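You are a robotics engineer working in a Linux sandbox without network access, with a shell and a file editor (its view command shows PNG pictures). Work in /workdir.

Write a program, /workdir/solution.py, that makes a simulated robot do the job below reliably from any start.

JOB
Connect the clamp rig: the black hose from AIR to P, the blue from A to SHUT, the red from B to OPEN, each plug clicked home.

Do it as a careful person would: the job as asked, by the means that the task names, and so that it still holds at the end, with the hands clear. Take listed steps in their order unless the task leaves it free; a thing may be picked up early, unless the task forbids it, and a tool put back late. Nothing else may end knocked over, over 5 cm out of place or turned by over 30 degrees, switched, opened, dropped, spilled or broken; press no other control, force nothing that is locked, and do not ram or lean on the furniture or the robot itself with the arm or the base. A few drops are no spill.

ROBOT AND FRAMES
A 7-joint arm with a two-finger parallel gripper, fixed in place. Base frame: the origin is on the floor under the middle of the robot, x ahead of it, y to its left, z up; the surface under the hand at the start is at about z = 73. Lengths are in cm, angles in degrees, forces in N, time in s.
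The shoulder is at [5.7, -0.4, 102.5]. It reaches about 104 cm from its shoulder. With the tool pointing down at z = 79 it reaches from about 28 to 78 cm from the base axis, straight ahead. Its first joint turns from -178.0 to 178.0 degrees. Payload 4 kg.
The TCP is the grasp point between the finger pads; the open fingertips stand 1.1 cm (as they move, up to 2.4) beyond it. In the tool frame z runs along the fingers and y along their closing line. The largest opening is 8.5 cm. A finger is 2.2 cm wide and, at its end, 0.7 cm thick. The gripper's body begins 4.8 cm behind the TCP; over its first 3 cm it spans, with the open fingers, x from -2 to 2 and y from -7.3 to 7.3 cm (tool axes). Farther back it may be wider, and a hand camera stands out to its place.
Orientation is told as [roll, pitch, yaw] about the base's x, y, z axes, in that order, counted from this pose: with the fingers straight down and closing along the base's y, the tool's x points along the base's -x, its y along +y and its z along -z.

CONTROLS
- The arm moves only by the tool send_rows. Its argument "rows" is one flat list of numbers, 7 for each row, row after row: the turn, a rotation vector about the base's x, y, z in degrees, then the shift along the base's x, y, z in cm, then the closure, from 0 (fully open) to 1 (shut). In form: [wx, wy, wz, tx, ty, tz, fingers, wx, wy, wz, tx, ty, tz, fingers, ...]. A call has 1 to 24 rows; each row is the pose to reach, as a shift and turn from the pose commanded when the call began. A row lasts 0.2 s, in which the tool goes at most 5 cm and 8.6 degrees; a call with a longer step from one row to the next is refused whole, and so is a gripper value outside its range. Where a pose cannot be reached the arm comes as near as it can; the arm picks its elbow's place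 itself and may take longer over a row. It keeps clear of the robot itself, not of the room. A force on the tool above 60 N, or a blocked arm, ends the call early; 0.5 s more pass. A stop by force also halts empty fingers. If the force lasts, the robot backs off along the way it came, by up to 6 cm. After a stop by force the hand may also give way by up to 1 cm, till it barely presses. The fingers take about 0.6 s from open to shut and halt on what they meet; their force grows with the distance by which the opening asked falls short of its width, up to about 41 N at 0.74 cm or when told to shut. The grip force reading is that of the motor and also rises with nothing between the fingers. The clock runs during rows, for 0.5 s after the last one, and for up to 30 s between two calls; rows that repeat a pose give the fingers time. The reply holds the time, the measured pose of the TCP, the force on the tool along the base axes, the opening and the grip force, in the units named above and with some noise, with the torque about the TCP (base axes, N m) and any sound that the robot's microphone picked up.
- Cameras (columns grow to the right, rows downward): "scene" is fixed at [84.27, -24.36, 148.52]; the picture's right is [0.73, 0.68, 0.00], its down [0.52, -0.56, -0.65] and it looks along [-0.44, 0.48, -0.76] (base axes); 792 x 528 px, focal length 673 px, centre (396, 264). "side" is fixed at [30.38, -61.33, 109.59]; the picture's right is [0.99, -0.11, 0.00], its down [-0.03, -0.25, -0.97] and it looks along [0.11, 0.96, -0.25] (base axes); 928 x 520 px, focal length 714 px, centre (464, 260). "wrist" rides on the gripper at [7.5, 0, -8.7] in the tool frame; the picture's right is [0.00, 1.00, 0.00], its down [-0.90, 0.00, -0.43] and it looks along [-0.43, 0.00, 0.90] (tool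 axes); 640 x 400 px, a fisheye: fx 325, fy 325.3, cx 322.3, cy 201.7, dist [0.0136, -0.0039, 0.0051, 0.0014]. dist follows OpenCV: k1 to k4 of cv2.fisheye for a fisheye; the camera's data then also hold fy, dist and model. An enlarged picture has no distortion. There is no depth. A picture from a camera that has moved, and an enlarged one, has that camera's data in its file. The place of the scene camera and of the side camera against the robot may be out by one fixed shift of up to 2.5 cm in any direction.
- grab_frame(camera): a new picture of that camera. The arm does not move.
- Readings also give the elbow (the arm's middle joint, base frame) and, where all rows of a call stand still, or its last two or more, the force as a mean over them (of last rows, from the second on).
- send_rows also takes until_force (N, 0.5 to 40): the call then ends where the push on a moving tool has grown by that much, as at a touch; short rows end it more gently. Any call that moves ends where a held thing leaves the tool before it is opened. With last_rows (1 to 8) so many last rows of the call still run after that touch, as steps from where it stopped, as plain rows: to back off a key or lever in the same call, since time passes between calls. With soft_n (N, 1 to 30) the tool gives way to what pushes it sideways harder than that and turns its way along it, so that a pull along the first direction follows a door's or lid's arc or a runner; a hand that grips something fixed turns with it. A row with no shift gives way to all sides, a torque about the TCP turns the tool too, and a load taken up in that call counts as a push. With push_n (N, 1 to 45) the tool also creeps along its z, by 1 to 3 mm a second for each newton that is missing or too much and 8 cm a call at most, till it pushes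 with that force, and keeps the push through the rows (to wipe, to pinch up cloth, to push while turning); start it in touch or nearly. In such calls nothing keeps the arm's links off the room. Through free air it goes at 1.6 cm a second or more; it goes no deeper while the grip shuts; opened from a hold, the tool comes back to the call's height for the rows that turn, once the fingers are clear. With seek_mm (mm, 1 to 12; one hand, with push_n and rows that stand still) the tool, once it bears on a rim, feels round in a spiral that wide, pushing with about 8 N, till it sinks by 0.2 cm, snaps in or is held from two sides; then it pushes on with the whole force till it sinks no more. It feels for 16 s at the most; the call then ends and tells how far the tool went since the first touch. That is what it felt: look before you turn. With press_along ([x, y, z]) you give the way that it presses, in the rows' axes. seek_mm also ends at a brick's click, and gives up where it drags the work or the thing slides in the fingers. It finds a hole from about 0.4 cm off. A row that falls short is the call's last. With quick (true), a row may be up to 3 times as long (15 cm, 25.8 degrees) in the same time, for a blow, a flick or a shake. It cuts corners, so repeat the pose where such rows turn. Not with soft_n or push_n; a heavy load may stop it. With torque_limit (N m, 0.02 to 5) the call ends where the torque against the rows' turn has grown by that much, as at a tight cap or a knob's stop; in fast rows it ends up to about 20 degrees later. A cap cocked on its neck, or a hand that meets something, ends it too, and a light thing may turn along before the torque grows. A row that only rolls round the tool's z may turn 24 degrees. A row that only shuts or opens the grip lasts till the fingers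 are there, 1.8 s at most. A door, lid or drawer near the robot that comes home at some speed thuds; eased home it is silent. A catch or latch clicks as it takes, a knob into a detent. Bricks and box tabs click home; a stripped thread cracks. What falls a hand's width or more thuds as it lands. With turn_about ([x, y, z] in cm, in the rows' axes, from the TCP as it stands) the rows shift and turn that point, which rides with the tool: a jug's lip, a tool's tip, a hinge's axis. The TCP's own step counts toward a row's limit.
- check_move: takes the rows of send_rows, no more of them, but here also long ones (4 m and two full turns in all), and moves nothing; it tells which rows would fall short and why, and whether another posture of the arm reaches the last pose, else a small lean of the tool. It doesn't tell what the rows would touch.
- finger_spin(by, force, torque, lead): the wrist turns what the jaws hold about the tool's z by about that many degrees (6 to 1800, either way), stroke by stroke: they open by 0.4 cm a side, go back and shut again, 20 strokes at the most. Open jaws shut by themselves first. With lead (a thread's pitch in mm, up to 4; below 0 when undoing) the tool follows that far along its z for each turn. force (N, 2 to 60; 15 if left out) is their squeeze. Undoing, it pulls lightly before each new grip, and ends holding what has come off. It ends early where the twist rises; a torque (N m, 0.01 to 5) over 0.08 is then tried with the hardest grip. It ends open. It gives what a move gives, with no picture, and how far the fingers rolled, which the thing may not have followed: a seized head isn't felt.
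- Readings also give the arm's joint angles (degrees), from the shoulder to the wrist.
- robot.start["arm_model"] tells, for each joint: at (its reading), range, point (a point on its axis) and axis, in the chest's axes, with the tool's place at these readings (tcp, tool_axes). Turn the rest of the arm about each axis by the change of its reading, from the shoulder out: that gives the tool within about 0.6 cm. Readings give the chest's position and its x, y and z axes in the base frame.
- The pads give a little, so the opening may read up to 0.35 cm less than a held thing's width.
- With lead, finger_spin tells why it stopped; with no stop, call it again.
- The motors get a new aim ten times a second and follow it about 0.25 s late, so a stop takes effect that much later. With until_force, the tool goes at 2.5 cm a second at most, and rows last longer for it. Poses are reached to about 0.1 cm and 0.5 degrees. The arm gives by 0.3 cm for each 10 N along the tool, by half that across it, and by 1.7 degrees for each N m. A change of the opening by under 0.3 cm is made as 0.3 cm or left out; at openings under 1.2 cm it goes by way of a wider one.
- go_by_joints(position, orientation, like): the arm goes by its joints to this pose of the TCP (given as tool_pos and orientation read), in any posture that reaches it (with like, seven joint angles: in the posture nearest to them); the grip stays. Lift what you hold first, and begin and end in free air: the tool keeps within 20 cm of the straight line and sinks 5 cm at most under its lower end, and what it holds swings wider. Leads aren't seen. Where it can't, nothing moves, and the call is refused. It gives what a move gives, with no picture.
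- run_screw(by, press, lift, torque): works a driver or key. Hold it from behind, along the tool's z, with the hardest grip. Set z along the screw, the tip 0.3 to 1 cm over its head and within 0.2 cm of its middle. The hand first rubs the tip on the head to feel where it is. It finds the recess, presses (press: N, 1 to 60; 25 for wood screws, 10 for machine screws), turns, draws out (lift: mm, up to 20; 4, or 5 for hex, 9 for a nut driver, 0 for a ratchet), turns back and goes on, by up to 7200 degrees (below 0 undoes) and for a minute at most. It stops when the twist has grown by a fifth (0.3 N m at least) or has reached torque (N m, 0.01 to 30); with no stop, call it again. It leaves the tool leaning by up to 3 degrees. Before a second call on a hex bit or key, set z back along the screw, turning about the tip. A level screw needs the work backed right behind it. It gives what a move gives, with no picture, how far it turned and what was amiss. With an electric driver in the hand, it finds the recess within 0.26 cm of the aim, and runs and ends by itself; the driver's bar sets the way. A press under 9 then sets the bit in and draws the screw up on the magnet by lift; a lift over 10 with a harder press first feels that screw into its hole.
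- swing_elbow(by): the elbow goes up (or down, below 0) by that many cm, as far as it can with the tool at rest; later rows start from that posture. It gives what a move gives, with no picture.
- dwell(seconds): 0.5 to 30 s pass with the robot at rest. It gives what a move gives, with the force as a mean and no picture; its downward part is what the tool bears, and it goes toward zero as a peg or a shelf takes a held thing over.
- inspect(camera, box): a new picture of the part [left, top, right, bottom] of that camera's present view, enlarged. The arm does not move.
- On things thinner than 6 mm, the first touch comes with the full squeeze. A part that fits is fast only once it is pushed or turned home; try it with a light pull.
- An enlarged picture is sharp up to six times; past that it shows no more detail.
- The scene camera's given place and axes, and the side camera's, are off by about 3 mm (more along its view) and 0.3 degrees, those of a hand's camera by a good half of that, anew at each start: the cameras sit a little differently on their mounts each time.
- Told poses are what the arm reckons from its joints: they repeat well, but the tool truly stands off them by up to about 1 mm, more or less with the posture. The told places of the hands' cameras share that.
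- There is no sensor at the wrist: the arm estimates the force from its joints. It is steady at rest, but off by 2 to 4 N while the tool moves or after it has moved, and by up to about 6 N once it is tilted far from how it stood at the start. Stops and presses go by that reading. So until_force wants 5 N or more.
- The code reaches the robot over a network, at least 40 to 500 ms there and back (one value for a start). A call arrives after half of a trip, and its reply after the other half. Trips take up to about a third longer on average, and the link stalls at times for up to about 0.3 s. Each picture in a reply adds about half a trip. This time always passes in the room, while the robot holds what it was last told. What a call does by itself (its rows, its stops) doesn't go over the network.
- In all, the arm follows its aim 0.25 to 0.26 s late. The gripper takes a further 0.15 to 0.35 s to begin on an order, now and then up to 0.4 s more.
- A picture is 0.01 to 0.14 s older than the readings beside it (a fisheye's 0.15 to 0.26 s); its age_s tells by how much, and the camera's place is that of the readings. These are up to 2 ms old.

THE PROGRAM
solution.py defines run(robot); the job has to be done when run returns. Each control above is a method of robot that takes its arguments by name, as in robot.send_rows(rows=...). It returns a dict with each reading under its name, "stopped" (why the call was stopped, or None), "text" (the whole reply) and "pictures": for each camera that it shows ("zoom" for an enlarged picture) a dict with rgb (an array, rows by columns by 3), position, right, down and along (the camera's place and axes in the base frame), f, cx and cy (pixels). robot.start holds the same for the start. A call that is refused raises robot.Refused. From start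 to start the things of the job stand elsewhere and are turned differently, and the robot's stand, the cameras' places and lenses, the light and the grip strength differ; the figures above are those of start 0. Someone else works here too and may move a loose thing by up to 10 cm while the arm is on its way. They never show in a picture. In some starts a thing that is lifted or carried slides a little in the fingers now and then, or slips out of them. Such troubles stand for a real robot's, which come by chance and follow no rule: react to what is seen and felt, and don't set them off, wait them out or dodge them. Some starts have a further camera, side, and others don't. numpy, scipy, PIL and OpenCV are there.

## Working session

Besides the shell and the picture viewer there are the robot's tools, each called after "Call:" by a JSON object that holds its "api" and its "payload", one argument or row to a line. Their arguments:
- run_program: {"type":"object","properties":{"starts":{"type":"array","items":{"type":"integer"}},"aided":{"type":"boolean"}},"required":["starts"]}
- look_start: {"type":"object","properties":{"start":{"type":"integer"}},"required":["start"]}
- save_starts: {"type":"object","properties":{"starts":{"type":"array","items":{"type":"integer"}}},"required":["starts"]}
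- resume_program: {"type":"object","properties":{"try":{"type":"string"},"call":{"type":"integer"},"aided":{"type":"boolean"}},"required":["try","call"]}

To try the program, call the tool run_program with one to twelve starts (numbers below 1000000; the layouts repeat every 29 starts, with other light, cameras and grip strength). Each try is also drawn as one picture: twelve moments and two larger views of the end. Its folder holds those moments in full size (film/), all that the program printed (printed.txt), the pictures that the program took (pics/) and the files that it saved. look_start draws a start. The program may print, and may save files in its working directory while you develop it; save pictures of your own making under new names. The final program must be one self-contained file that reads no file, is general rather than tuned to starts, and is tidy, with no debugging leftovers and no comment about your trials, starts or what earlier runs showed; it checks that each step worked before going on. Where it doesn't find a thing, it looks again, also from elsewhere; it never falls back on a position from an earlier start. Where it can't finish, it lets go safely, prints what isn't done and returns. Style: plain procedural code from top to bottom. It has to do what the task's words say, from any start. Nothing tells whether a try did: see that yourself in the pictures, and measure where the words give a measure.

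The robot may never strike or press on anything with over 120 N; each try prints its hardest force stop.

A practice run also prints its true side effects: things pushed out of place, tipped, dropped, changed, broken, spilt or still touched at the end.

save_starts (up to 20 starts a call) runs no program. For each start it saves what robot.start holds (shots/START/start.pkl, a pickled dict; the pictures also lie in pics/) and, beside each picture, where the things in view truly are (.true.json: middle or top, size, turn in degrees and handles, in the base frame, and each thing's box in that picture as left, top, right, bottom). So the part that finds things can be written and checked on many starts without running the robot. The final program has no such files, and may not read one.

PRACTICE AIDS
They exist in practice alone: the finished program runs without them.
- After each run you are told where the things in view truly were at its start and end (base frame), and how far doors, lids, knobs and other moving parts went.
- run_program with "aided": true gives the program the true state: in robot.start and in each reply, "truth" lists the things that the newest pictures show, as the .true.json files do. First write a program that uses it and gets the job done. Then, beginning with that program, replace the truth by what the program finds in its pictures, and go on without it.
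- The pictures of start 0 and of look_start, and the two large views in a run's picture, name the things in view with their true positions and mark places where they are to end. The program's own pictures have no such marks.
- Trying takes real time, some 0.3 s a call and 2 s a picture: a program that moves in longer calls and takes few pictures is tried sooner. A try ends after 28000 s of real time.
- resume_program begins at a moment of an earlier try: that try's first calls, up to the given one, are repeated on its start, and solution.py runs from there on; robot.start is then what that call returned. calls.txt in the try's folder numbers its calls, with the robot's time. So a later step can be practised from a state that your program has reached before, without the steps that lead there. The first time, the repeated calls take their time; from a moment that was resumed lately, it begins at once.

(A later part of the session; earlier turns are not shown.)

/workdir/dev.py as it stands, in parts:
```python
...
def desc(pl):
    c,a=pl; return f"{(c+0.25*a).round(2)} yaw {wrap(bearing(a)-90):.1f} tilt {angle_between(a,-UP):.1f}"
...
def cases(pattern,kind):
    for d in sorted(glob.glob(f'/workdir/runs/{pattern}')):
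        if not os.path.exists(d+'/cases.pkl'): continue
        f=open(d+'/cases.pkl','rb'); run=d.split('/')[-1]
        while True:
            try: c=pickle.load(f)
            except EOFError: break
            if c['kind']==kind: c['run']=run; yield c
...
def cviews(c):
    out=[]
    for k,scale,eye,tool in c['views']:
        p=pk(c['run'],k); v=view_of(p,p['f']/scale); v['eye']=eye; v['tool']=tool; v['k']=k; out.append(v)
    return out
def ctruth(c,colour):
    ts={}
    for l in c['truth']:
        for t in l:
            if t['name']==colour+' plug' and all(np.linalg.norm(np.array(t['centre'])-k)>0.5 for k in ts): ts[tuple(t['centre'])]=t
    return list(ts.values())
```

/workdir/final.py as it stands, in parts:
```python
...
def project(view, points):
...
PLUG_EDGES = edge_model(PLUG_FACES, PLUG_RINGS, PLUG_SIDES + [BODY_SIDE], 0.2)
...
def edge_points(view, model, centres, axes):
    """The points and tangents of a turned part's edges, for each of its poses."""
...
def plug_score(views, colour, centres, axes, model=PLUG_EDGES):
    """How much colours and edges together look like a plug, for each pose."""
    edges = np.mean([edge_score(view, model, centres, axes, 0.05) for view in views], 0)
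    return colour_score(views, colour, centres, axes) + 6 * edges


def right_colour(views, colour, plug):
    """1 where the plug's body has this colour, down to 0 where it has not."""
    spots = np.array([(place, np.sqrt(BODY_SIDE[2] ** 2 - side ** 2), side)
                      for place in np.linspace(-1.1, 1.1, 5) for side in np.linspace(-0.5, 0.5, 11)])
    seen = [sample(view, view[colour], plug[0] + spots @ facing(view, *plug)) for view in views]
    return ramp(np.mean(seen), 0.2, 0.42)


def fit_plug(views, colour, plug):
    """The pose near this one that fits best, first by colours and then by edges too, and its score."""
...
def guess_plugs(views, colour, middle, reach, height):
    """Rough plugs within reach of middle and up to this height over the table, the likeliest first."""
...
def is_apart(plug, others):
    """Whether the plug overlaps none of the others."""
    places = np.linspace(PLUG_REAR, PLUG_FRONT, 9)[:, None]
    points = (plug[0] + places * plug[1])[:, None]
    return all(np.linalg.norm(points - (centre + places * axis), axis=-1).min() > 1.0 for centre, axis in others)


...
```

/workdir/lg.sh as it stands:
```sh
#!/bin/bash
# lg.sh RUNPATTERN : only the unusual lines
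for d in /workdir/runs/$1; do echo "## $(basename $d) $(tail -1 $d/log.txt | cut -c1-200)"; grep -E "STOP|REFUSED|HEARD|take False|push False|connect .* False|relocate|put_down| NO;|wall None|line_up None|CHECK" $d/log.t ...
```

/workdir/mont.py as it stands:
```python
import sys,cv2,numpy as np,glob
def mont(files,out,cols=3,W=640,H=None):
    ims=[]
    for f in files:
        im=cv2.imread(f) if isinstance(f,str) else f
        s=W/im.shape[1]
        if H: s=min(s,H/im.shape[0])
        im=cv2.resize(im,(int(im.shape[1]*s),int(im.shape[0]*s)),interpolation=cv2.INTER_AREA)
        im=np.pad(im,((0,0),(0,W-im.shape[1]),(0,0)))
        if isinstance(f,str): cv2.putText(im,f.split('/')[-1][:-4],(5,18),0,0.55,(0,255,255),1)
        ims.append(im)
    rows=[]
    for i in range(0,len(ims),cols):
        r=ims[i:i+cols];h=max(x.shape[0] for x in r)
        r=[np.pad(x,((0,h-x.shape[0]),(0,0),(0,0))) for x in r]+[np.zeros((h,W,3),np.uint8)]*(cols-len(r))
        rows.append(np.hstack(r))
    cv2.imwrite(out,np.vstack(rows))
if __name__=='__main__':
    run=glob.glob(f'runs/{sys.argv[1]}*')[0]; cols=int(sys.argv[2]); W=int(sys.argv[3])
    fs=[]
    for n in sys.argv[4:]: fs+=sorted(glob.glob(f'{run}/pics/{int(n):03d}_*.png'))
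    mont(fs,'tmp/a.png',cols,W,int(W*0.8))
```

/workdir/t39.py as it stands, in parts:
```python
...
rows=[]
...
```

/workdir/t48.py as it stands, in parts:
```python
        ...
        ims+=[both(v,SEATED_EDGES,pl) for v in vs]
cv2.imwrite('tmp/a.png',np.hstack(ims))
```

Call:
{"api": "run_program", "payload": {
  "starts": [212,213,214,215,216,217,218,219,220,221,222,223],
  "aided": true
}}

```text
start 212: the program ran to its end; ended at 1317 s after 850 calls; force stops 0; side effects: none; picture: runs/027_start212/film.png
truly, at the start (base frame, cm): black hose middle [34.9, 17.1, 73.5]; black plug middle [45.6, 18.3, 73.9], turned -83.0 degrees; black plug middle [45.1, 13.9, 73.7], turned -96.0 degrees; blue hose middle [50.7, 23.1, 73.5]; blue plug middle [40.3, 20.6, 73.9], turned 104.0 degrees; blue plug middle [40.2, 24.9, 73.7], turned 93.0 degrees; red hose middle [45.7, 28.7, 73.7]; red plug middle [35.0, 28.4, 73.9], turned 94.0 degrees; red plug middle [35.7, 32.6, 73.7], turned 81.0 degrees; clamp rig middle [47.7, -5.3, 76.6], turned -82.0 degrees
truly, at the end (base frame, cm): black hose middle [50.2, 6.6, 88.3]; black plug middle [51.2, 8.3, 76.4], turned 153.0 degrees; black plug middle [45.5, 4.5, 80.1], turned 152.0 degrees; blue hose middle [50.7, 23.1, 73.5]; blue plug middle [40.3, 20.6, 73.9], turned 103.0 degrees; blue plug middle [40.2, 24.9, 73.7], turned 93.0 degrees; red hose middle [45.7, 28.7, 73.7]; red plug middle [35.0, 28.4, 73.9], turned 94.0 degrees; red plug middle [35.7, 32.6, 73.7], turned 81.0 degrees; clamp rig middle [47.7, -5.3, 76.6], turned -82.0 degrees
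Not done: black plug in P, blue plug in A, blue plug in SHUT, red plug in B, red plug in OPEN

start 213: the program ran to its end; ended at 603 s after 293 calls; force stops 0; side effects: none; picture: runs/027_start213/film.png
truly, at the start (base frame, cm): black hose middle [40.6, 13.3, 73.6]; black plug middle [51.3, 14.7, 73.9], turned -82.0 degrees; black plug middle [50.7, 10.4, 73.7], turned -94.0 degrees; blue hose middle [55.7, 18.6, 73.6]; blue plug middle [45.3, 16.0, 73.9], turned 102.0 degrees; blue plug middle [45.2, 20.1, 73.7], turned 94.0 degrees; red hose middle [54.8, 26.2, 73.5]; red plug middle [44.5, 22.8, 73.9], turned 109.0 degrees; red plug middle [44.2, 27.1, 73.7], turned 96.0 degrees; clamp rig middle [58.7, -12.1, 76.6], turned -117.0 degrees
truly, at the end (base frame, cm): black hose middle [58.7, -3.8, 90.2]; black plug middle [55.5, -7.4, 80.1], turned -54.0 degrees; black plug middle [62.5, -2.8, 80.1], turned -59.0 degrees; blue hose middle [59.2, -11.2, 89.4]; blue plug middle [53.3, -11.7, 80.1], turned 124.0 degrees; blue plug middle [65.1, -10.9, 80.7], turned 163.0 degrees; red hose middle [56.2, -17.1, 89.7]; red plug middle [51.1, -15.9, 80.1], turned 127.0 degrees; red plug middle [61.0, -18.9, 80.7], turned 164.0 degrees; clamp rig middle [58.7, -12.1, 76.6], turned -117.0 degrees
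All six plugs are clicked home.

start 214: the program ran to its end; ended at 574 s after 291 calls; force stops 0; side effects: none; picture: runs/027_start214/film.png
truly, at the start (base frame, cm): black hose middle [32.4, 28.0, 73.9]; black plug middle [43.0, 26.4, 73.9], turned -94.0 degrees; black plug middle [41.4, 22.5, 73.7], turned -109.0 degrees; blue hose middle [45.7, 32.9, 73.5]; blue plug middle [35.3, 31.0, 73.9], turned 98.0 degrees; blue plug middle [35.2, 35.0, 73.7], turned 91.0 degrees; red hose middle [40.4, 42.0, 73.5]; red plug middle [30.3, 38.5, 73.9], turned 110.0 degrees; red plug middle [29.8, 42.7, 73.7], turned 98.0 degrees; clamp rig middle [47.3, 3.9, 76.6], turned -100.0 degrees
truly, at the end (base frame, cm): black hose middle [46.0, 9.6, 90.2]; black plug middle [48.3, 13.8, 80.1], turned 116.0 degrees; black plug middle [42.8, 7.5, 80.1], turned 142.0 degrees; blue hose middle [47.7, 6.3, 89.4]; blue plug middle [42.0, 2.8, 80.1], turned 138.0 degrees; blue plug middle [53.1, 6.9, 80.7], turned -96.0 degrees; red hose middle [46.7, -1.0, 89.7]; red plug middle [41.1, -2.0, 80.1], turned 138.0 degrees; red plug middle [51.4, -2.0, 80.7], turned -140.0 degrees; clamp rig middle [47.3, 3.9, 76.6], turned -100.0 degrees
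All six plugs are clicked home.

start 215: the program ran to its end; ended at 628 s after 292 calls; force stops 0; side effects: none; picture: runs/027_start215/film.png
truly, at the start (base frame, cm): black hose middle [39.9, 17.6, 73.5]; black plug middle [50.1, 20.6, 73.9], turned -73.0 degrees; black plug middle [50.4, 16.3, 73.7], turned -85.0 degrees; blue hose middle [50.7, 28.1, 73.5]; blue plug middle [40.3, 25.6, 73.9], turned 104.0 degrees; blue plug middle [40.2, 29.9, 73.7], turned 92.0 degrees; red hose middle [49.1, 34.4, 73.7]; red plug middle [38.4, 33.8, 73.9], turned 94.0 degrees; red plug middle [39.0, 37.9, 73.7], turned 83.0 degrees; clamp rig middle [49.2, -4.7, 76.6], turned -95.0 degrees
truly, at the end (base frame, cm): black hose middle [45.9, 2.7, 90.2]; black plug middle [44.4, -1.5, 80.1], turned -37.0 degrees; black plug middle [49.3, 5.3, 80.1], turned -45.0 degrees; blue hose middle [49.6, -1.8, 89.5]; blue plug middle [44.0, -6.3, 80.1], turned 151.0 degrees; blue plug middle [54.7, -1.2, 80.7], turned -47.0 degrees; red hose middle [48.8, -10.0, 89.7]; red plug middle [43.6, -11.1, 80.1], turned 148.0 degrees; red plug middle [53.9, -10.1, 80.7], turned -168.0 degrees; clamp rig middle [49.2, -4.7, 76.6], turned -95.0 degrees
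All six plugs are clicked home.

start 216: the program ran to its end; ended at 553 s after 293 calls; force stops 0; side effects: none; picture: runs/027_start216/film.png
truly, at the start (base frame, cm): black hose middle [47.1, 25.2, 73.5]; black plug middle [57.4, 28.0, 73.9], turned -74.0 degrees; black plug middle [57.6, 23.7, 73.7], turned -86.0 degrees; blue hose middle [55.7, 33.1, 73.5]; blue plug middle [45.3, 30.6, 73.9], turned 104.0 degrees; blue plug middle [45.3, 34.8, 73.7], turned 92.0 degrees; red hose middle [52.5, 46.6, 73.5]; red plug middle [44.7, 39.3, 73.9], turned 134.0 degrees; red plug middle [42.5, 42.9, 73.7], turned 122.0 degrees
truly, at the end (base frame, cm): black hose middle [50.9, 3.2, 90.1]; black plug middle [50.8, 7.7, 80.1], turned 129.0 degrees; black plug middle [49.6, -0.6, 80.1], turned 145.0 degrees; blue hose middle [54.4, 1.5, 89.3]; blue plug middle [51.4, -5.0, 80.1], turned 150.0 degrees; blue plug middle [58.6, 4.4, 80.7], turned -2.0 degrees; red hose middle [57.8, -8.0, 90.3]; red plug middle [61.9, -4.0, 80.6], turned 102.0 degrees; red plug middle [53.2, -9.5, 80.1], turned 103.0 degrees; clamp rig middle [55.3, -1.3, 76.6], turned -68.0 degrees
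All six plugs are clicked home.

start 217: the program ran to its end; ended at 518 s after 291 calls; force stops 0; side effects: none; picture: runs/027_start217/film.png
truly, at the start (base frame, cm): black hose middle [33.4, 27.5, 73.9]; black plug middle [43.7, 24.6, 73.9], turned -101.0 degrees; black plug middle [41.7, 21.0, 73.7], turned -117.0 degrees; blue hose middle [45.7, 33.0, 73.5]; blue plug middle [35.3, 30.9, 73.9], turned 99.0 degrees; blue plug middle [35.2, 35.0, 73.7], turned 91.0 degrees; red hose middle [44.8, 39.2, 73.7]; red plug middle [34.2, 38.3, 73.9], turned 97.0 degrees; red plug middle [34.6, 42.4, 73.7], turned 85.0 degrees
truly, at the end (base frame, cm): black hose middle [43.3, 3.6, 90.0]; black plug middle [43.4, 8.2, 80.1], turned 116.0 degrees; black plug middle [41.9, 0.0, 80.1], turned 132.0 degrees; blue hose middle [46.6, 1.7, 89.3]; blue plug middle [43.5, -4.6, 80.1], turned 157.0 degrees; blue plug middle [51.1, 4.6, 80.7], turned -26.0 degrees; red hose middle [49.5, -4.9, 89.6]; red plug middle [45.1, -9.1, 80.1], turned 148.0 degrees; red plug middle [54.1, -3.9, 80.7], turned -75.0 degrees; clamp rig middle [47.5, -0.9, 76.6], turned -70.0 degrees
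All six plugs are clicked home.

start 218: the program ran to its end; ended at 611 s after 327 calls; force stops 0; side effects: none; picture: runs/027_start218/film.png
truly, at the start (base frame, cm): black hose middle [32.5, 10.2, 73.5]; black plug middle [40.8, 16.9, 73.9], turned -50.0 degrees; black plug middle [42.8, 13.0, 73.7], turned -63.0 degrees; blue hose middle [50.7, 23.0, 73.5]; blue plug middle [40.3, 20.6, 73.9], turned 104.0 degrees; blue plug middle [40.2, 24.8, 73.7], turned 92.0 degrees; red hose middle [50.2, 33.7, 73.5]; red plug middle [40.6, 28.9, 73.9], turned 118.0 degrees; red plug middle [39.6, 33.1, 73.7], turned 105.0 degrees
truly, at the end (base frame, cm): black hose middle [45.8, -6.1, 90.3]; black plug middle [45.5, -1.4, 80.1], turned 127.0 degrees; black plug middle [44.6, -9.7, 80.1], turned -162.0 degrees; blue hose middle [49.3, -7.7, 89.1]; blue plug middle [46.5, -14.1, 80.1], turned 137.0 degrees; blue plug middle [53.4, -4.5, 80.7], turned -25.0 degrees; red hose middle [52.8, -14.1, 89.5]; red plug middle [48.5, -18.5, 80.1], turned 127.0 degrees; red plug middle [57.0, -12.7, 80.6], turned -50.0 degrees; clamp rig middle [50.3, -10.2, 76.6], turned -66.0 degrees
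All six plugs are clicked home.

start 219: the program ran to its end; ended at 615 s after 329 calls; force stops 0; side effects: none; picture: runs/027_start219/film.png
truly, at the start (base frame, cm): black hose middle [40.6, 16.7, 73.6]; black plug middle [50.9, 19.6, 73.9], turned -75.0 degrees; black plug middle [51.0, 15.3, 73.7], turned -85.0 degrees; blue hose middle [50.7, 23.7, 73.6]; blue plug middle [40.3, 20.7, 73.9], turned 105.0 degrees; blue plug middle [40.2, 25.0, 73.7], turned 95.0 degrees; red hose middle [49.9, 31.1, 73.5]; red plug middle [39.8, 27.5, 73.9], turned 110.0 degrees; red plug middle [39.4, 31.8, 73.7], turned 98.0 degrees; clamp rig middle [47.6, -4.4, 76.6], turned -93.0 degrees
truly, at the end (base frame, cm): black hose middle [44.4, 3.2, 90.2]; black plug middle [42.8, -1.4, 80.1], turned -31.0 degrees; black plug middle [47.4, 5.6, 80.1], turned -57.0 degrees; blue hose middle [48.2, -1.6, 89.6]; blue plug middle [42.6, -6.2, 80.1], turned 142.0 degrees; blue plug middle [53.1, -0.7, 80.7], turned -49.0 degrees; red hose middle [48.1, -9.1, 89.7]; red plug middle [42.3, -11.0, 80.1], turned 127.0 degrees; red plug middle [52.6, -9.7, 80.6], turned -105.0 degrees; clamp rig middle [47.6, -4.4, 76.6], turned -93.0 degrees
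All six plugs are clicked home.

start 220: the program ran to its end; ended at 661 s after 362 calls; force stops 0; side effects: none; picture: runs/027_start220/film.png
truly, at the start (base frame, cm): black hose middle [36.8, 23.5, 73.5]; black plug middle [47.1, 20.4, 73.7], turned -73.0 degrees; black plug middle [45.2, 17.0, 73.7], turned -119.0 degrees; blue hose middle [45.9, 28.7, 74.6]; blue plug middle [36.4, 22.8, 73.7], turned 98.0 degrees; blue plug middle [35.2, 30.3, 73.7], turned 95.0 degrees; red hose middle [47.0, 32.5, 73.9]; red plug middle [36.5, 34.4, 73.8], turned 77.0 degrees; red plug middle [38.0, 38.2, 73.7], turned 69.0 degrees; clamp rig middle [44.3, -2.6, 76.6], turned -63.0 degrees
truly, at the end (base frame, cm): black hose middle [38.6, 1.5, 90.5]; black plug middle [39.1, 5.9, 80.1], turned 93.0 degrees; black plug middle [38.7, -2.5, 80.1], turned -176.0 degrees; blue hose middle [42.4, -0.1, 88.5]; blue plug middle [47.1, 3.3, 80.7], turned 164.0 degrees; blue plug middle [40.9, -6.8, 80.1], turned -31.0 degrees; red hose middle [47.4, -6.3, 89.8]; red plug middle [43.1, -11.0, 80.1], turned 141.0 degrees; red plug middle [51.3, -4.7, 80.7], turned -42.0 degrees; clamp rig middle [44.3, -2.6, 76.6], turned -63.0 degrees
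All six plugs are clicked home.

start 221: the program ran to its end; ended at 627 s after 291 calls; force stops 0; side effects: none; picture: runs/027_start221/film.png
truly, at the start (base frame, cm): black hose middle [36.9, 30.0, 73.5]; black plug middle [47.2, 32.9, 73.9], turned -73.0 degrees; black plug middle [47.5, 28.7, 73.7], turned -85.0 degrees; blue hose middle [50.7, 38.0, 73.5]; blue plug middle [40.3, 35.6, 73.9], turned 104.0 degrees; blue plug middle [40.2, 39.9, 73.7], turned 92.0 degrees; red hose middle [51.6, 45.8, 73.5]; red plug middle [41.3, 43.0, 73.9], turned 106.0 degrees; red plug middle [41.1, 47.3, 73.7], turned 94.0 degrees
truly, at the end (base frame, cm): black hose middle [47.0, 9.8, 90.3]; black plug middle [47.4, 14.4, 80.1], turned 139.0 degrees; black plug middle [45.3, 6.3, 80.1], turned -175.0 degrees; blue hose middle [50.3, 7.8, 89.4]; blue plug middle [46.5, 1.7, 80.1], turned 159.0 degrees; blue plug middle [54.8, 10.2, 80.7], turned -29.0 degrees; red hose middle [52.5, -0.2, 89.7]; red plug middle [47.8, -2.9, 80.1], turned 157.0 degrees; red plug middle [57.1, 1.5, 80.7], turned -142.0 degrees; clamp rig middle [50.8, 5.0, 76.6], turned -75.0 degrees
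All six plugs are clicked home.

start 222: the program ran to its end; ended at 607 s after 336 calls; force stops 0; side effects: none; picture: runs/027_start222/film.png
truly, at the start (base frame, cm): black hose middle [27.1, 26.9, 73.5]; black plug middle [32.5, 36.1, 73.9], turned -29.0 degrees; black plug middle [35.7, 33.2, 73.7], turned -42.0 degrees; blue hose middle [33.9, 44.9, 73.6]; blue plug middle [28.0, 36.0, 73.9], turned 147.0 degrees; blue plug middle [24.9, 39.0, 73.7], turned 135.0 degrees; red hose middle [30.4, 49.2, 73.6]; red plug middle [21.7, 42.9, 73.7], turned 111.0 degrees; red plug middle [20.2, 46.6, 73.7], turned 114.0 degrees
truly, at the end (base frame, cm): black hose middle [54.9, 23.9, 87.1]; black plug middle [50.4, 19.1, 80.1], turned 64.0 degrees; black plug middle [49.0, 27.3, 80.1], turned -1.0 degrees; blue hose middle [56.8, 21.1, 90.2]; blue plug middle [53.5, 15.3, 80.1], turned 166.0 degrees; blue plug middle [57.5, 26.5, 80.7], turned 46.0 degrees; red hose middle [60.0, 15.5, 90.6]; red plug middle [56.5, 11.6, 80.1], turned -94.0 degrees; red plug middle [63.2, 19.5, 80.7], turned -81.0 degrees; clamp rig middle [56.0, 20.1, 76.6], turned -51.0 degrees
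All six plugs are clicked home.

start 223: the program ran to its end; ended at 566 s after 293 calls; force stops 0; side effects: none; picture: runs/027_start223/film.png
truly, at the start (base frame, cm): black hose middle [33.3, 21.2, 73.5]; black plug middle [44.0, 21.7, 73.9], turned -87.0 degrees; black plug middle [43.3, 17.4, 73.7], turned -100.0 degrees; blue hose middle [50.8, 28.0, 73.5]; blue plug middle [40.3, 25.5, 73.9], turned 104.0 degrees; blue plug middle [40.3, 29.8, 73.7], turned 92.0 degrees; red hose middle [46.8, 36.8, 73.5]; red plug middle [36.6, 33.5, 73.9], turned 109.0 degrees; red plug middle [36.2, 37.8, 73.7], turned 97.0 degrees; clamp rig middle [49.5, -5.7, 76.6], turned -85.0 degrees
truly, at the end (base frame, cm): black hose middle [46.9, -0.3, 89.5]; black plug middle [47.8, 4.2, 80.1], turned -2.0 degrees; black plug middle [44.3, -3.4, 80.1], turned 89.0 degrees; blue hose middle [49.3, -3.5, 89.8]; blue plug middle [44.7, -8.2, 80.1], turned 151.0 degrees; blue plug middle [54.3, -1.2, 80.7], turned -43.0 degrees; red hose middle [50.6, -10.0, 89.7]; red plug middle [45.2, -12.9, 80.1], turned 138.0 degrees; red plug middle [55.1, -10.2, 80.6], turned -82.0 degrees; clamp rig middle [49.5, -5.7, 76.6], turned -85.0 degrees
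All six plugs are clicked home.
```

```bash
cd /workdir; cut -c1-230 runs/027_start212/log.txt | head -70; ./lg.sh "027_start2[12][3-9012]" 200 | grep -v start212 | tail -40
```

```text
[8 p4 16s] fit_rig [ 47.85  -5.44  72.91 278.4 ] [([47.7, -5.3, 76.6], -82.0)]
[10 p5 21s] fit_rig [ 47.53  -5.26  72.91 278.36] [([47.7, -5.3, 76.6], -82.0)]
[12 p6 25s] fit_rig [ 47.8   -5.41  72.85 278.33] [([47.7, -5.3, 76.6], -82.0)]
[14 p7 30s] fit_rig [ 47.88  -5.09  72.88 278.29] [([47.7, -5.3, 76.6], -82.0)]
[14 p7 30s] measure [ 47.73  -5.24  73.   278.4 ] [-0.1  -0.17 -0.12]
[14 p7 30s] check_rig (array([ 47.85,  -5.43,  72.95, 278.35]), 0.73)
[21 p10 41s] wall (92, 51.9)
[28 p13 51s] find black [3.79, 3.79, 3.79, 3.74, 3.74, 2.6] 
      [45.56 18.2  73.88] y-88 t98 loc[-23.5   1.    0.8] | true [45.6, 18.3, 73.9] y-83.0 t98 
      [45.08 13.87 73.7 ] y-96 t89 loc[-19.3  -0.1   0.7] | true [45.1, 13.9, 73.7] y-96.0 t90
[39 p14 81s] take True cost 6.9 [-0.53  0.    2.16] a63.0 s0.0 side[0. 0. 1.] L2 w206 spin-74 arc0 near [(3.75, 0.1)] width 1.4 42.6 q[ 59  30  36 135  42  -4 -78] | true [45.1, 13.9, 73.7] y-96.0 t90
[44 p15 94s]   held [-0.54 -0.01  2.28] a63.8 s-0.2 m7.2 [45.44  4.63 86.64] y-151 t1 | true [45.5, 4.6, 86.6] y152.0 t2
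[48 p17 99s]   socket [45.53  4.42 79.07] [ 0.05 -0.09  0.07] loc [-9.87 -0.76  6.07] m0.55
[49 p18 99s]   held [-0.54 -0.01  2.28] a63.5 s-0.2 m7.1 [45.47  4.45 85.31] y49 t0 | true [45.5, 4.5, 85.3] y152.0 t1
[55 p18 109s]   push True [-0.4, 0.4, 2.0] [(0.58, 6.4), (0.71, 11.2), (0.79, 14.9), (1.24, 13.0), (1.23, 7.1)] [0.9, 2.7, 7.1] q[-27  62   4  91 -47  85 -19]
[58 p18 115s] == connect AIR True cpu 9
[65 p21 128s] check_rig (array([ 47.76,  -5.23,  72.97, 278.11]), 0.72) AIR 4.0 z-0.04 xy0.12;
[72 p24 138s] find black [2.37, 1.15, 1.13, 0.96, 0.86, 0.76]
[86 p30 159s] find black [1.3, 1.27, 1.25, 1.13, 0.73, 0.66]
[86 p30 159s] wall (85, 57.4)
[93 p33 170s] find black [0.68, 0.45, 0.44, 0.42, 0.36, 0.36]
[93 p33 170s] wall (88, 55.8)
[100 p36 181s] find black [0.0, 0.0, 0.0, 0.0, 0.0, 0.0]
[107 p39 192s] wall (88, 54.7)
[108 p39 195s] JOINTS None [17.5, 4.7, -32.2, 109.6, 2.6, 66.5, -29.5] [ 48.  20.   0.  80.   0.  80. -27.]
[114 p42 201s] find black [0.89, 0.55, 0.51, 0.46, 0.41, 0.41]
[114 p42 201s] wall None
[121 p45 213s] find black [0.45, 0.3, 0.26, 0.25, 0.25, 0.24]
[128 p48 225s] find black [0.45, 0.3, 0.23, 0.04, 0.0, 0.0]
[135 p51 236s] find black [2.25, 0.89, 0.89, 0.84, 0.83, 0.56]
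[142 p54 246s] find black [1.34, 0.86, 0.42, 0.33, 0.27, 0.25]
[149 p57 257s] find black [2.97, 2.82, 2.35, 1.26, 1.2, 1.13]
[156 p60 268s] find black [2.61, 1.55, 1.53, 1.01, 0.44, 0.16]
[156 p60 268s] relocate
[156 p60 268s] == connect P False cpu 31
[163 p63 279s] check_rig (array([ 47.78,  -5.27,  73.04, 278.15]), 0.72) AIR 4.1 z-0.00 xy0.14;
[170 p66 288s] find black [2.32, 1.1, 1.07, 0.53, 0.49, 0.47]
[184 p72 307s] find black [1.62, 1.36, 1.18, 0.84, 0.16, 0.09]
[184 p72 307s] wall None
[191 p75 318s] find black [1.46, 1.04, 0.57, 0.55, 0.54, 0.54]
[191 p75 318s] wall (87, 56.8)
[198 p78 328s] find black [0.74, 0.68, 0.62, 0.61, 0.42, 0.4]
[199 p78 332s] JOINTS None [7.8, 2.7, -28.0, 111.3, 1.3, 66.3, -29.8] [ 35.  20.   0.  80.   0.  80. -29.]
[205 p81 338s] wall (88, 54.7)
[206 p81 340s] JOINTS None [-25.3, 4.0, -20.6, 109.8, 1.5, 66.6, 25.5] [-6. 20.  0. 80.  0. 80. 27.]
[212 p84 346s] find black [0.83, 0.76, 0.72, 0.46, 0.35, 0.31]
[219 p87 358s] find black [1.56, 0.39, 0.34, 0.25, 0.19, 0.07]
[219 p87 358s] wall None
[226 p90 369s] find black [1.43, 0.42, 0.3, 0.28, 0.22, 0.22]
[233 p93 382s] find black [2.12, 1.12, 1.09, 0.75, 0.66, 0.6]
[240 p96 392s] find black [1.22, 1.15, 0.96, 0.64, 0.44, 0.34]
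[247 p99 404s] find black [2.95, 2.81, 2.33, 1.7, 1.16, 1.13]
[254 p102 415s] find black [1.68, 1.61, 1.6, 0.6, 0.28, 0.0]
[254 p102 415s] relocate
[254 p102 415s] == connect P False cpu 54
[261 p105 425s] check_rig (array([ 47.77,  -5.26,  73.02, 278.13]), 0.72) AIR 4.1 z-0.03 xy0.13;
[268 p108 434s] find black [2.3, 1.21, 1.11, 0.96, 0.95, 0.46]
[282 p114 454s] find black [1.0, 0.76, 0.53, 0.52, 0.15, 0.08]
[282 p114 454s] wall (87, 56.4)
[283 p114 458s] JOINTS None [11.5, 4.2, -27.3, 109.8, 2.2, 66.5, -28.9] [ 37.  20.   0.  80.   0.  80. -27.]
[289 p117 464s] find black [0.56, 0.48, 0.46, 0.37, 0.36, 0.33]
[289 p117 464s] wall (90, 53.3)
[296 p120 474s] find black [1.32, 1.28, 1.28, 1.17, 1.11, 0.47]
[297 p120 478s] JOINTS None [6.9, 2.7, -29.2, 111.2, 1.6, 66.5, -30.2] [ 35.  20.   0.  80.   0.  80. -29.]
[303 p123 484s] wall (89, 54.5)
[304 p123 487s] JOINTS None [-29.4, 3.6, -25.3, 110.3, 1.9, 66.3, 25.0] [-6. 20.  0. 80.  0. 80. 27.]
[310 p126 493s] find black [1.19, 0.74, 0.7, 0.6, 0.6, 0.51]
[317 p129 505s] find black [0.58, 0.52, 0.33, 0.14, 0.0, 0.0]
[324 p132 518s] find black [1.72, 1.3, 0.65, 0.0, 0.0, 0.0]
[331 p135 529s] find black [2.36, 1.11, 1.09, 0.72, 0.7, 0.67]
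[709 p297 1098s] wall None
[744 p312 1155s] relocate
[744 p312 1155s] == connect P False cpu 164
[779 p327 1207s] wall None
[807 p339 1248s] wall None
[842 p354 1305s] relocate
[842 p354 1305s] == connect P False cpu 188
## 027_start213 [292 p82 600s] check_rig (array([ 58.8 , -12.1 ,  72.78, 243.4 ]), 0.59) A 4.6 z0.09 xy0.14; AIR 5.1 z0.26 xy0.11; B 4.6 z0.06 xy0.05; OPEN 4.9 z0.11 xy0.05; P 3.7 z0.07 xy0.12; SHUT 4.9 z0.08 xy0.04;
## 027_start214 [290 p82 571s] check_rig (array([ 47.41,   4.05,  72.89, 260.34]), 0.62) A 3.5 z-0.01 xy0.06; AIR 4.1 z0.16 xy0.08; B 3.5 z0.08 xy0.04; OPEN 4.4 z0.10 xy0.05; P 4.2 z0.03 xy0.07; SHUT 4.6 z0.10 xy0.03
## 027_start215 [291 p82 624s] check_rig (array([ 49.3 ,  -4.64,  72.87, 265.08]), 0.65) A 4.0 z0.08 xy0.11; AIR 5.0 z0.10 xy0.11; B 4.6 z0.07 xy0.05; OPEN 5.0 z0.10 xy0.05; P 4.6 z0.26 xy0.12; SHUT 4.9 z0.13 xy0.04;
[183 p54 396s] STOP stopped in row 6: the force on the tool changed by as much as was asked; the commanded pos [55.78, 0.34, 82.64] [-1.6, 2.5, 1.6] [12.7, 68.2, -11.4, 52.0, 36.3, 103.7, 29.0]
## 027_start216 [292 p82 550s] check_rig (array([ 55.38,  -1.14,  72.87, 292.23]), 0.66) A 4.4 z0.12 xy0.11; AIR 5.2 z0.08 xy0.12; B 5.1 z0.12 xy0.08; OPEN 5.1 z0.09 xy0.03; P 4.2 z0.12 xy0.11; SHUT 5.3 z0.13 xy0.06;
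## 027_start217 [290 p82 516s] check_rig (array([ 47.53,  -0.79,  72.75, 290.47]), 0.64) A 4.2 z0.10 xy0.07; AIR 3.8 z0.03 xy0.13; B 4.2 z0.19 xy0.05; OPEN 4.5 z0.02 xy0.03; P 3.9 z0.13 xy0.10; SHUT 4.5 z0.05 xy0.04;
## 027_start218 [326 p92 609s] check_rig (array([ 50.28, -10.11,  72.88, 294.02]), 0.59) A 3.7 z0.13 xy0.13; AIR 4.3 z0.16 xy0.12; B 4.8 z0.09 xy0.10; OPEN 4.7 z0.13 xy0.07; P 4.1 z0.16 xy0.13; SHUT 3.9 z0.21 xy0.04;
[42 p14 80s] put_down
[42 p14 80s] relocate
[42 p14 80s] == connect AIR False cpu 9
## 027_start219 [328 p92 612s] check_rig (array([ 47.81,  -4.28,  72.85, 267.27]), 0.63) A 3.5 z0.09 xy0.06; AIR 4.7 z0.07 xy0.11; B 3.9 z0.04 xy0.01; OPEN 4.3 z0.08 xy0.04; P 4.4 z0.14 xy0.05; SHUT 4.4 z0.14 xy0.04;
[183 p54 327s] STOP stopped in row 6: the force on the tool changed by as much as was asked; the commanded pos [54.13, 0.52, 82.83] [1.5, 1.2, 3.8] [8.3, 61.3, -13.9, 61.9, 31.4, 95.1, 23.3]
[223 p64 399s] STOP stopped in row 5: the held thing left the tool; the commanded pose is now the measured one [41.37, 27.97, 80.88] [1.6, 2.3, 0.2] [26.9, 67.7, -7.7, 53.5, -7.2, 102.4, 161.0]
[223 p64 399s] take False cost 3.1 [-0.3   0.    2.05] a51.0 s0.0 side[-0.   0.1  1. ] L3 w25 spin77 arc0 near [(4.65, 0.04)] width 0.0 28.4 q[ 27  68  -8  54  -7 102 161] | true [39.8, 27.6, 73.9] y1
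[226 p64 404s] put_down
[226 p64 404s] == connect B False cpu 35
[249 p73 450s] CHECK would fall short: row 2, 3 (row 2: joint 6, 7 at its end (1 is at the shoulder); short by 0.7 cm and 0.0 degrees; another posture of the arm reaches the last pose)
## 027_start220 [361 p102 658s] check_rig (array([ 44.46,  -2.6 ,  72.92, 297.43]), 0.6) A 4.4 z0.13 xy0.15; AIR 4.2 z0.21 xy0.13; B 4.9 z0.14 xy0.08; OPEN 4.7 z0.30 xy0.07; P 4.6 z0.16 xy0.10; SHUT 4.0 z0.10 xy0.03;
[129 p39 231s] STOP out of reach [44.83, 28.46, 82.03] [-0.2, 0.3, 1.4] [16.9, 80.9, -33.6, 32.8, 4.6, 117.6, 143.8]
[133 p39 237s] STOP out of reach [45.91, 28.44, 76.64] [-0.4, 1.3, 1.5] [18.3, 87.3, -32.3, 26.0, 6.4, 117.5, 147.1]
[134 p39 238s] STOP out of reach [46.02, 28.43, 79.4] [-0.4, 1.8, -0.2] [17.6, 83.9, -31.4, 28.7, 4.3, 117.4, 146.2]
[135 p39 240s] put_down
[135 p39 240s] relocate
[135 p39 240s] == connect A False cpu 22
[262 p74 482s] put_down
[262 p74 482s] relocate
[262 p74 482s] == connect B False cpu 43
## 027_start221 [290 p82 623s] check_rig (array([ 50.95,   5.08,  72.84, 285.43]), 0.63) A 4.1 z0.08 xy0.11; AIR 4.3 z0.25 xy0.08; B 4.0 z0.10 xy0.09; OPEN 4.7 z0.11 xy0.01; P 3.5 z0.15 xy0.11; SHUT 4.7 z0.08 xy0.02;
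## 027_start222 [335 p95 604s] check_rig (array([ 56.15,  20.18,  72.92, 309.61]), 0.56) A 4.7 z0.14 xy0.13; AIR 4.1 z0.40 xy0.12; B 4.1 z0.32 xy0.07; OPEN 4.4 z0.39 xy0.08; P 4.0 z0.12 xy0.13; SHUT 4.2 z0.09 xy0.06;
[234 p67 428s] put_down
[234 p67 428s] relocate
[234 p67 428s] == connect B False cpu 38
## 027_start223 [292 p82 563s] check_rig (array([ 49.65,  -5.44,  72.86, 275.38]), 0.64) A 4.2 z0.07 xy0.06; AIR 3.9 z0.07 xy0.13; B 3.3 z0.06 xy0.06; OPEN 4.7 z0.09 xy0.01; P 4.4 z0.04 xy0.10; SHUT 4.7 z0.11 xy0.03;
```

View /workdir/runs/027_start212/film.png

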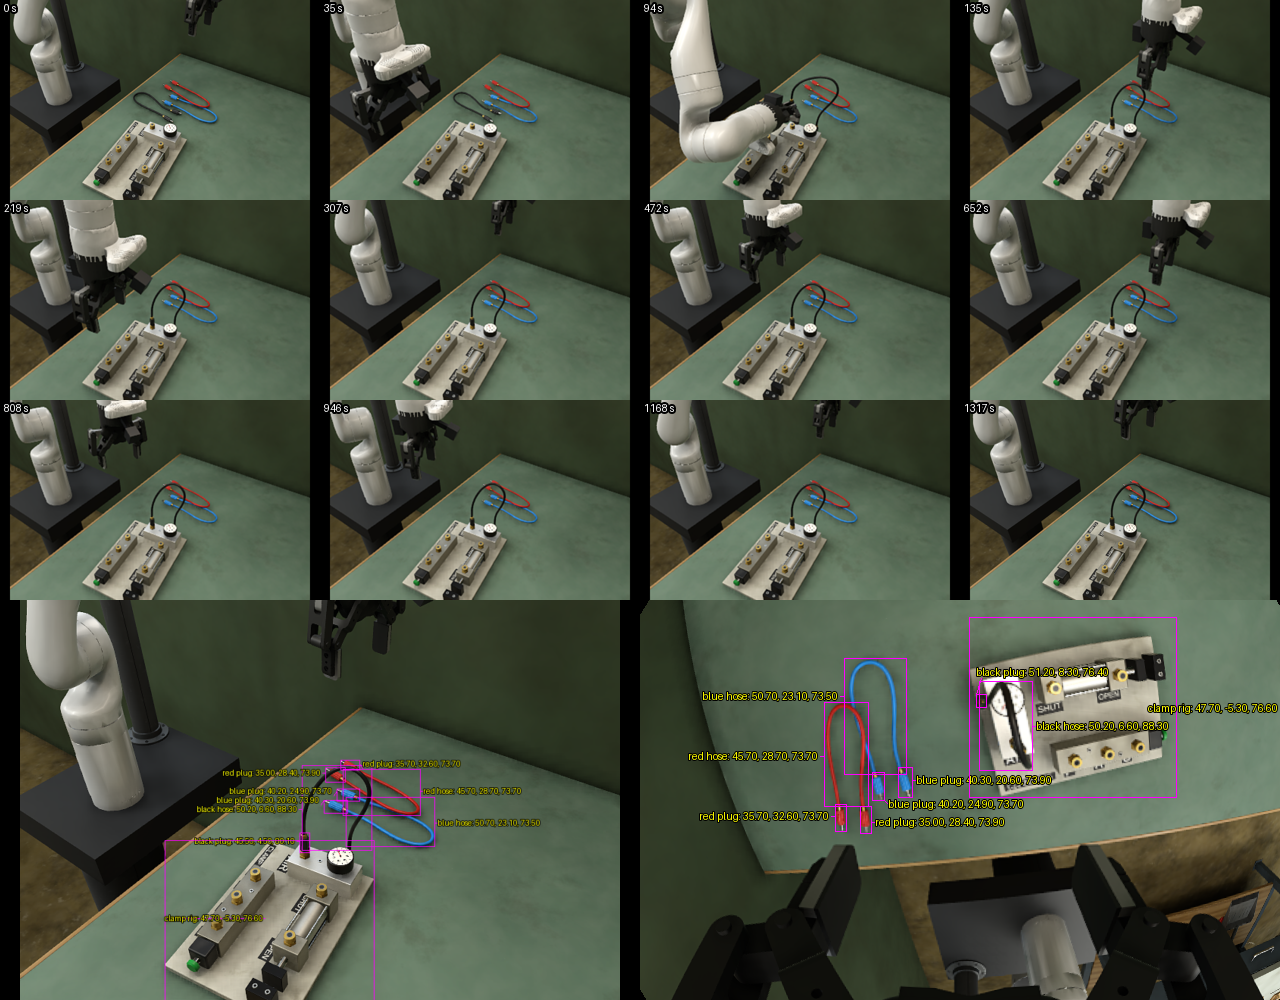

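```bash
cd /workdir; cat > t49.py <<'E'
from dev import *
run=sys.argv[1]; ks=list(map(int,sys.argv[2:])); rows=[]
for c in cases(run,'find'):
    if c['views'][-1][0] not in ks: continue
    vs=cviews(c); col=c['colour']; middle,reach,known=c['args'][:3]
    ts=[t for t in ctruth(c,col) if all(np.linalg.norm(np.array(t['centre'])-k[0])>1 for k in known)]; t=np.array(ts[0]['centre']) if ts else np.array([51.2,8.3,76.4])
    gs=[p for p in guess_plugs(vs,col,middle,reach,13) if is_apart(p,known)]
    fits=sorted((fit_plug(vs,col,p) for p in gs[:12]),key=lambda f:-f[1]); b=fits[0][0]
    print(c['views'][-1][0],ts[:1],[(desc(p),round(float(m),2)) for p,m in fits[:3]],[round(float(plug_score([v],col,*b)),2) for v in vs],[round(float(right_colour([v],col,b)),2) for v in vs])
    row=[]
    for v in vs:
        im=v['rgb'][...,::-1].astype(np.uint8).copy()
        for q in project(v,edge_points(v,PLUG_EDGES,*b)[0]): cv2.circle(im,tuple(np.rint(q).astype(int).tolist()),0,(0,255,0),-1)
        q=project(v,t); s=int(v['scale']*12); row.append(cv2.resize(cv2.getRectSubPix(im,(s,s),(float(q[0]),float(q[1]))),(330,330)))
    rows.append(np.hstack(row))
while len(rows)%2: rows.append(rows[0]*0)
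cv2.imwrite('tmp/a.png',np.vstack([np.hstack(rows[i:i+2]) for i in range(0,len(rows),2)]))
E
python3 t49.py 027_start212 24 51 54 57 60 30
```

```text
24 [{'name': 'black plug', 'centre': [51.2, 8.3, 76.4], 'size': [1.4, 1.4, 4.5], 'yaw': 153.0, 'tilt': 5, 'foot_top_z': [74.1, 78.8]}] [('[44.14  7.17 75.92] yaw -153.7 tilt 5.9', 2.37), ('[44.62  6.1  76.85] yaw 21.8 tilt 82.0', 1.15), ('[44.62  6.11 76.86] yaw 21.6 tilt 82.4', 1.13)] [0.89, 1.93, 4.28] [0.0, 0.95, 1.0]
30 [{'name': 'black plug', 'centre': [51.2, 8.3, 76.4], 'size': [1.4, 1.4, 4.5], 'yaw': 153.0, 'tilt': 5, 'foot_top_z': [74.1, 78.8]}] [('[45.48  2.51 77.42] yaw -174.4 tilt 102.7', 1.3), ('[45.49  2.51 77.42] yaw -174.2 tilt 102.8', 1.27), ('[43.54  7.62 74.13] yaw -158.5 tilt 8.0', 1.25)] [3.43, 1.38, 1.91] [1.0, 0.64, 0.0]
51 [{'name': 'black plug', 'centre': [51.2, 8.3, 76.4], 'size': [1.4, 1.4, 4.5], 'yaw': 153.0, 'tilt': 5, 'foot_top_z': [74.1, 78.8]}] [('[51.22  8.18 76.39] yaw -123.7 tilt 4.4', 2.25), ('[49.13  0.39 84.98] yaw 31.6 tilt 69.9', 0.89), ('[44.13  4.24 78.07] yaw 103.9 tilt 102.9', 0.89)] [2.64, 3.3, 1.92] [0.94, 1.0, 0.0]
54 [{'name': 'black plug', 'centre': [51.2, 8.3, 76.4], 'size': [1.4, 1.4, 4.5], 'yaw': 153.0, 'tilt': 5, 'foot_top_z': [74.1, 78.8]}] [('[44.45  4.21 77.23] yaw 105.1 tilt 72.3', 1.34), ('[44.84  3.35 78.64] yaw 140.9 tilt 122.6', 0.86), ('[44.34  1.72 74.63] yaw -29.4 tilt 11.1', 0.42)] [2.56, 3.0, 2.7] [0.0, 1.0, 0.0]
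57 [{'name': 'black plug', 'centre': [51.2, 8.3, 76.4], 'size': [1.4, 1.4, 4.5], 'yaw': 153.0, 'tilt': 5, 'foot_top_z': [74.1, 78.8]}] [('[45.36  5.76 78.11] yaw -175.6 tilt 4.4', 2.97), ('[45.27  5.69 81.8 ] yaw 12.9 tilt 4.1', 2.82), ('[45.49  6.06 76.7 ] yaw 4.5 tilt 81.6', 2.35)] [2.67, 2.14, 4.1] [0.0, 1.0, 1.0]
60 [{'name': 'black plug', 'centre': [51.2, 8.3, 76.4], 'size': [1.4, 1.4, 4.5], 'yaw': 153.0, 'tilt': 5, 'foot_top_z': [74.1, 78.8]}] [('[46.12 -0.78 85.29] yaw 28.6 tilt 16.6', 2.61), ('[44.39  5.06 78.54] yaw 63.7 tilt 115.7', 1.55), ('[44.39  5.07 78.52] yaw 64.4 tilt 116.3', 1.53)] [3.54, 1.25, 3.05] [1.0, 0.31, 0.67]
```

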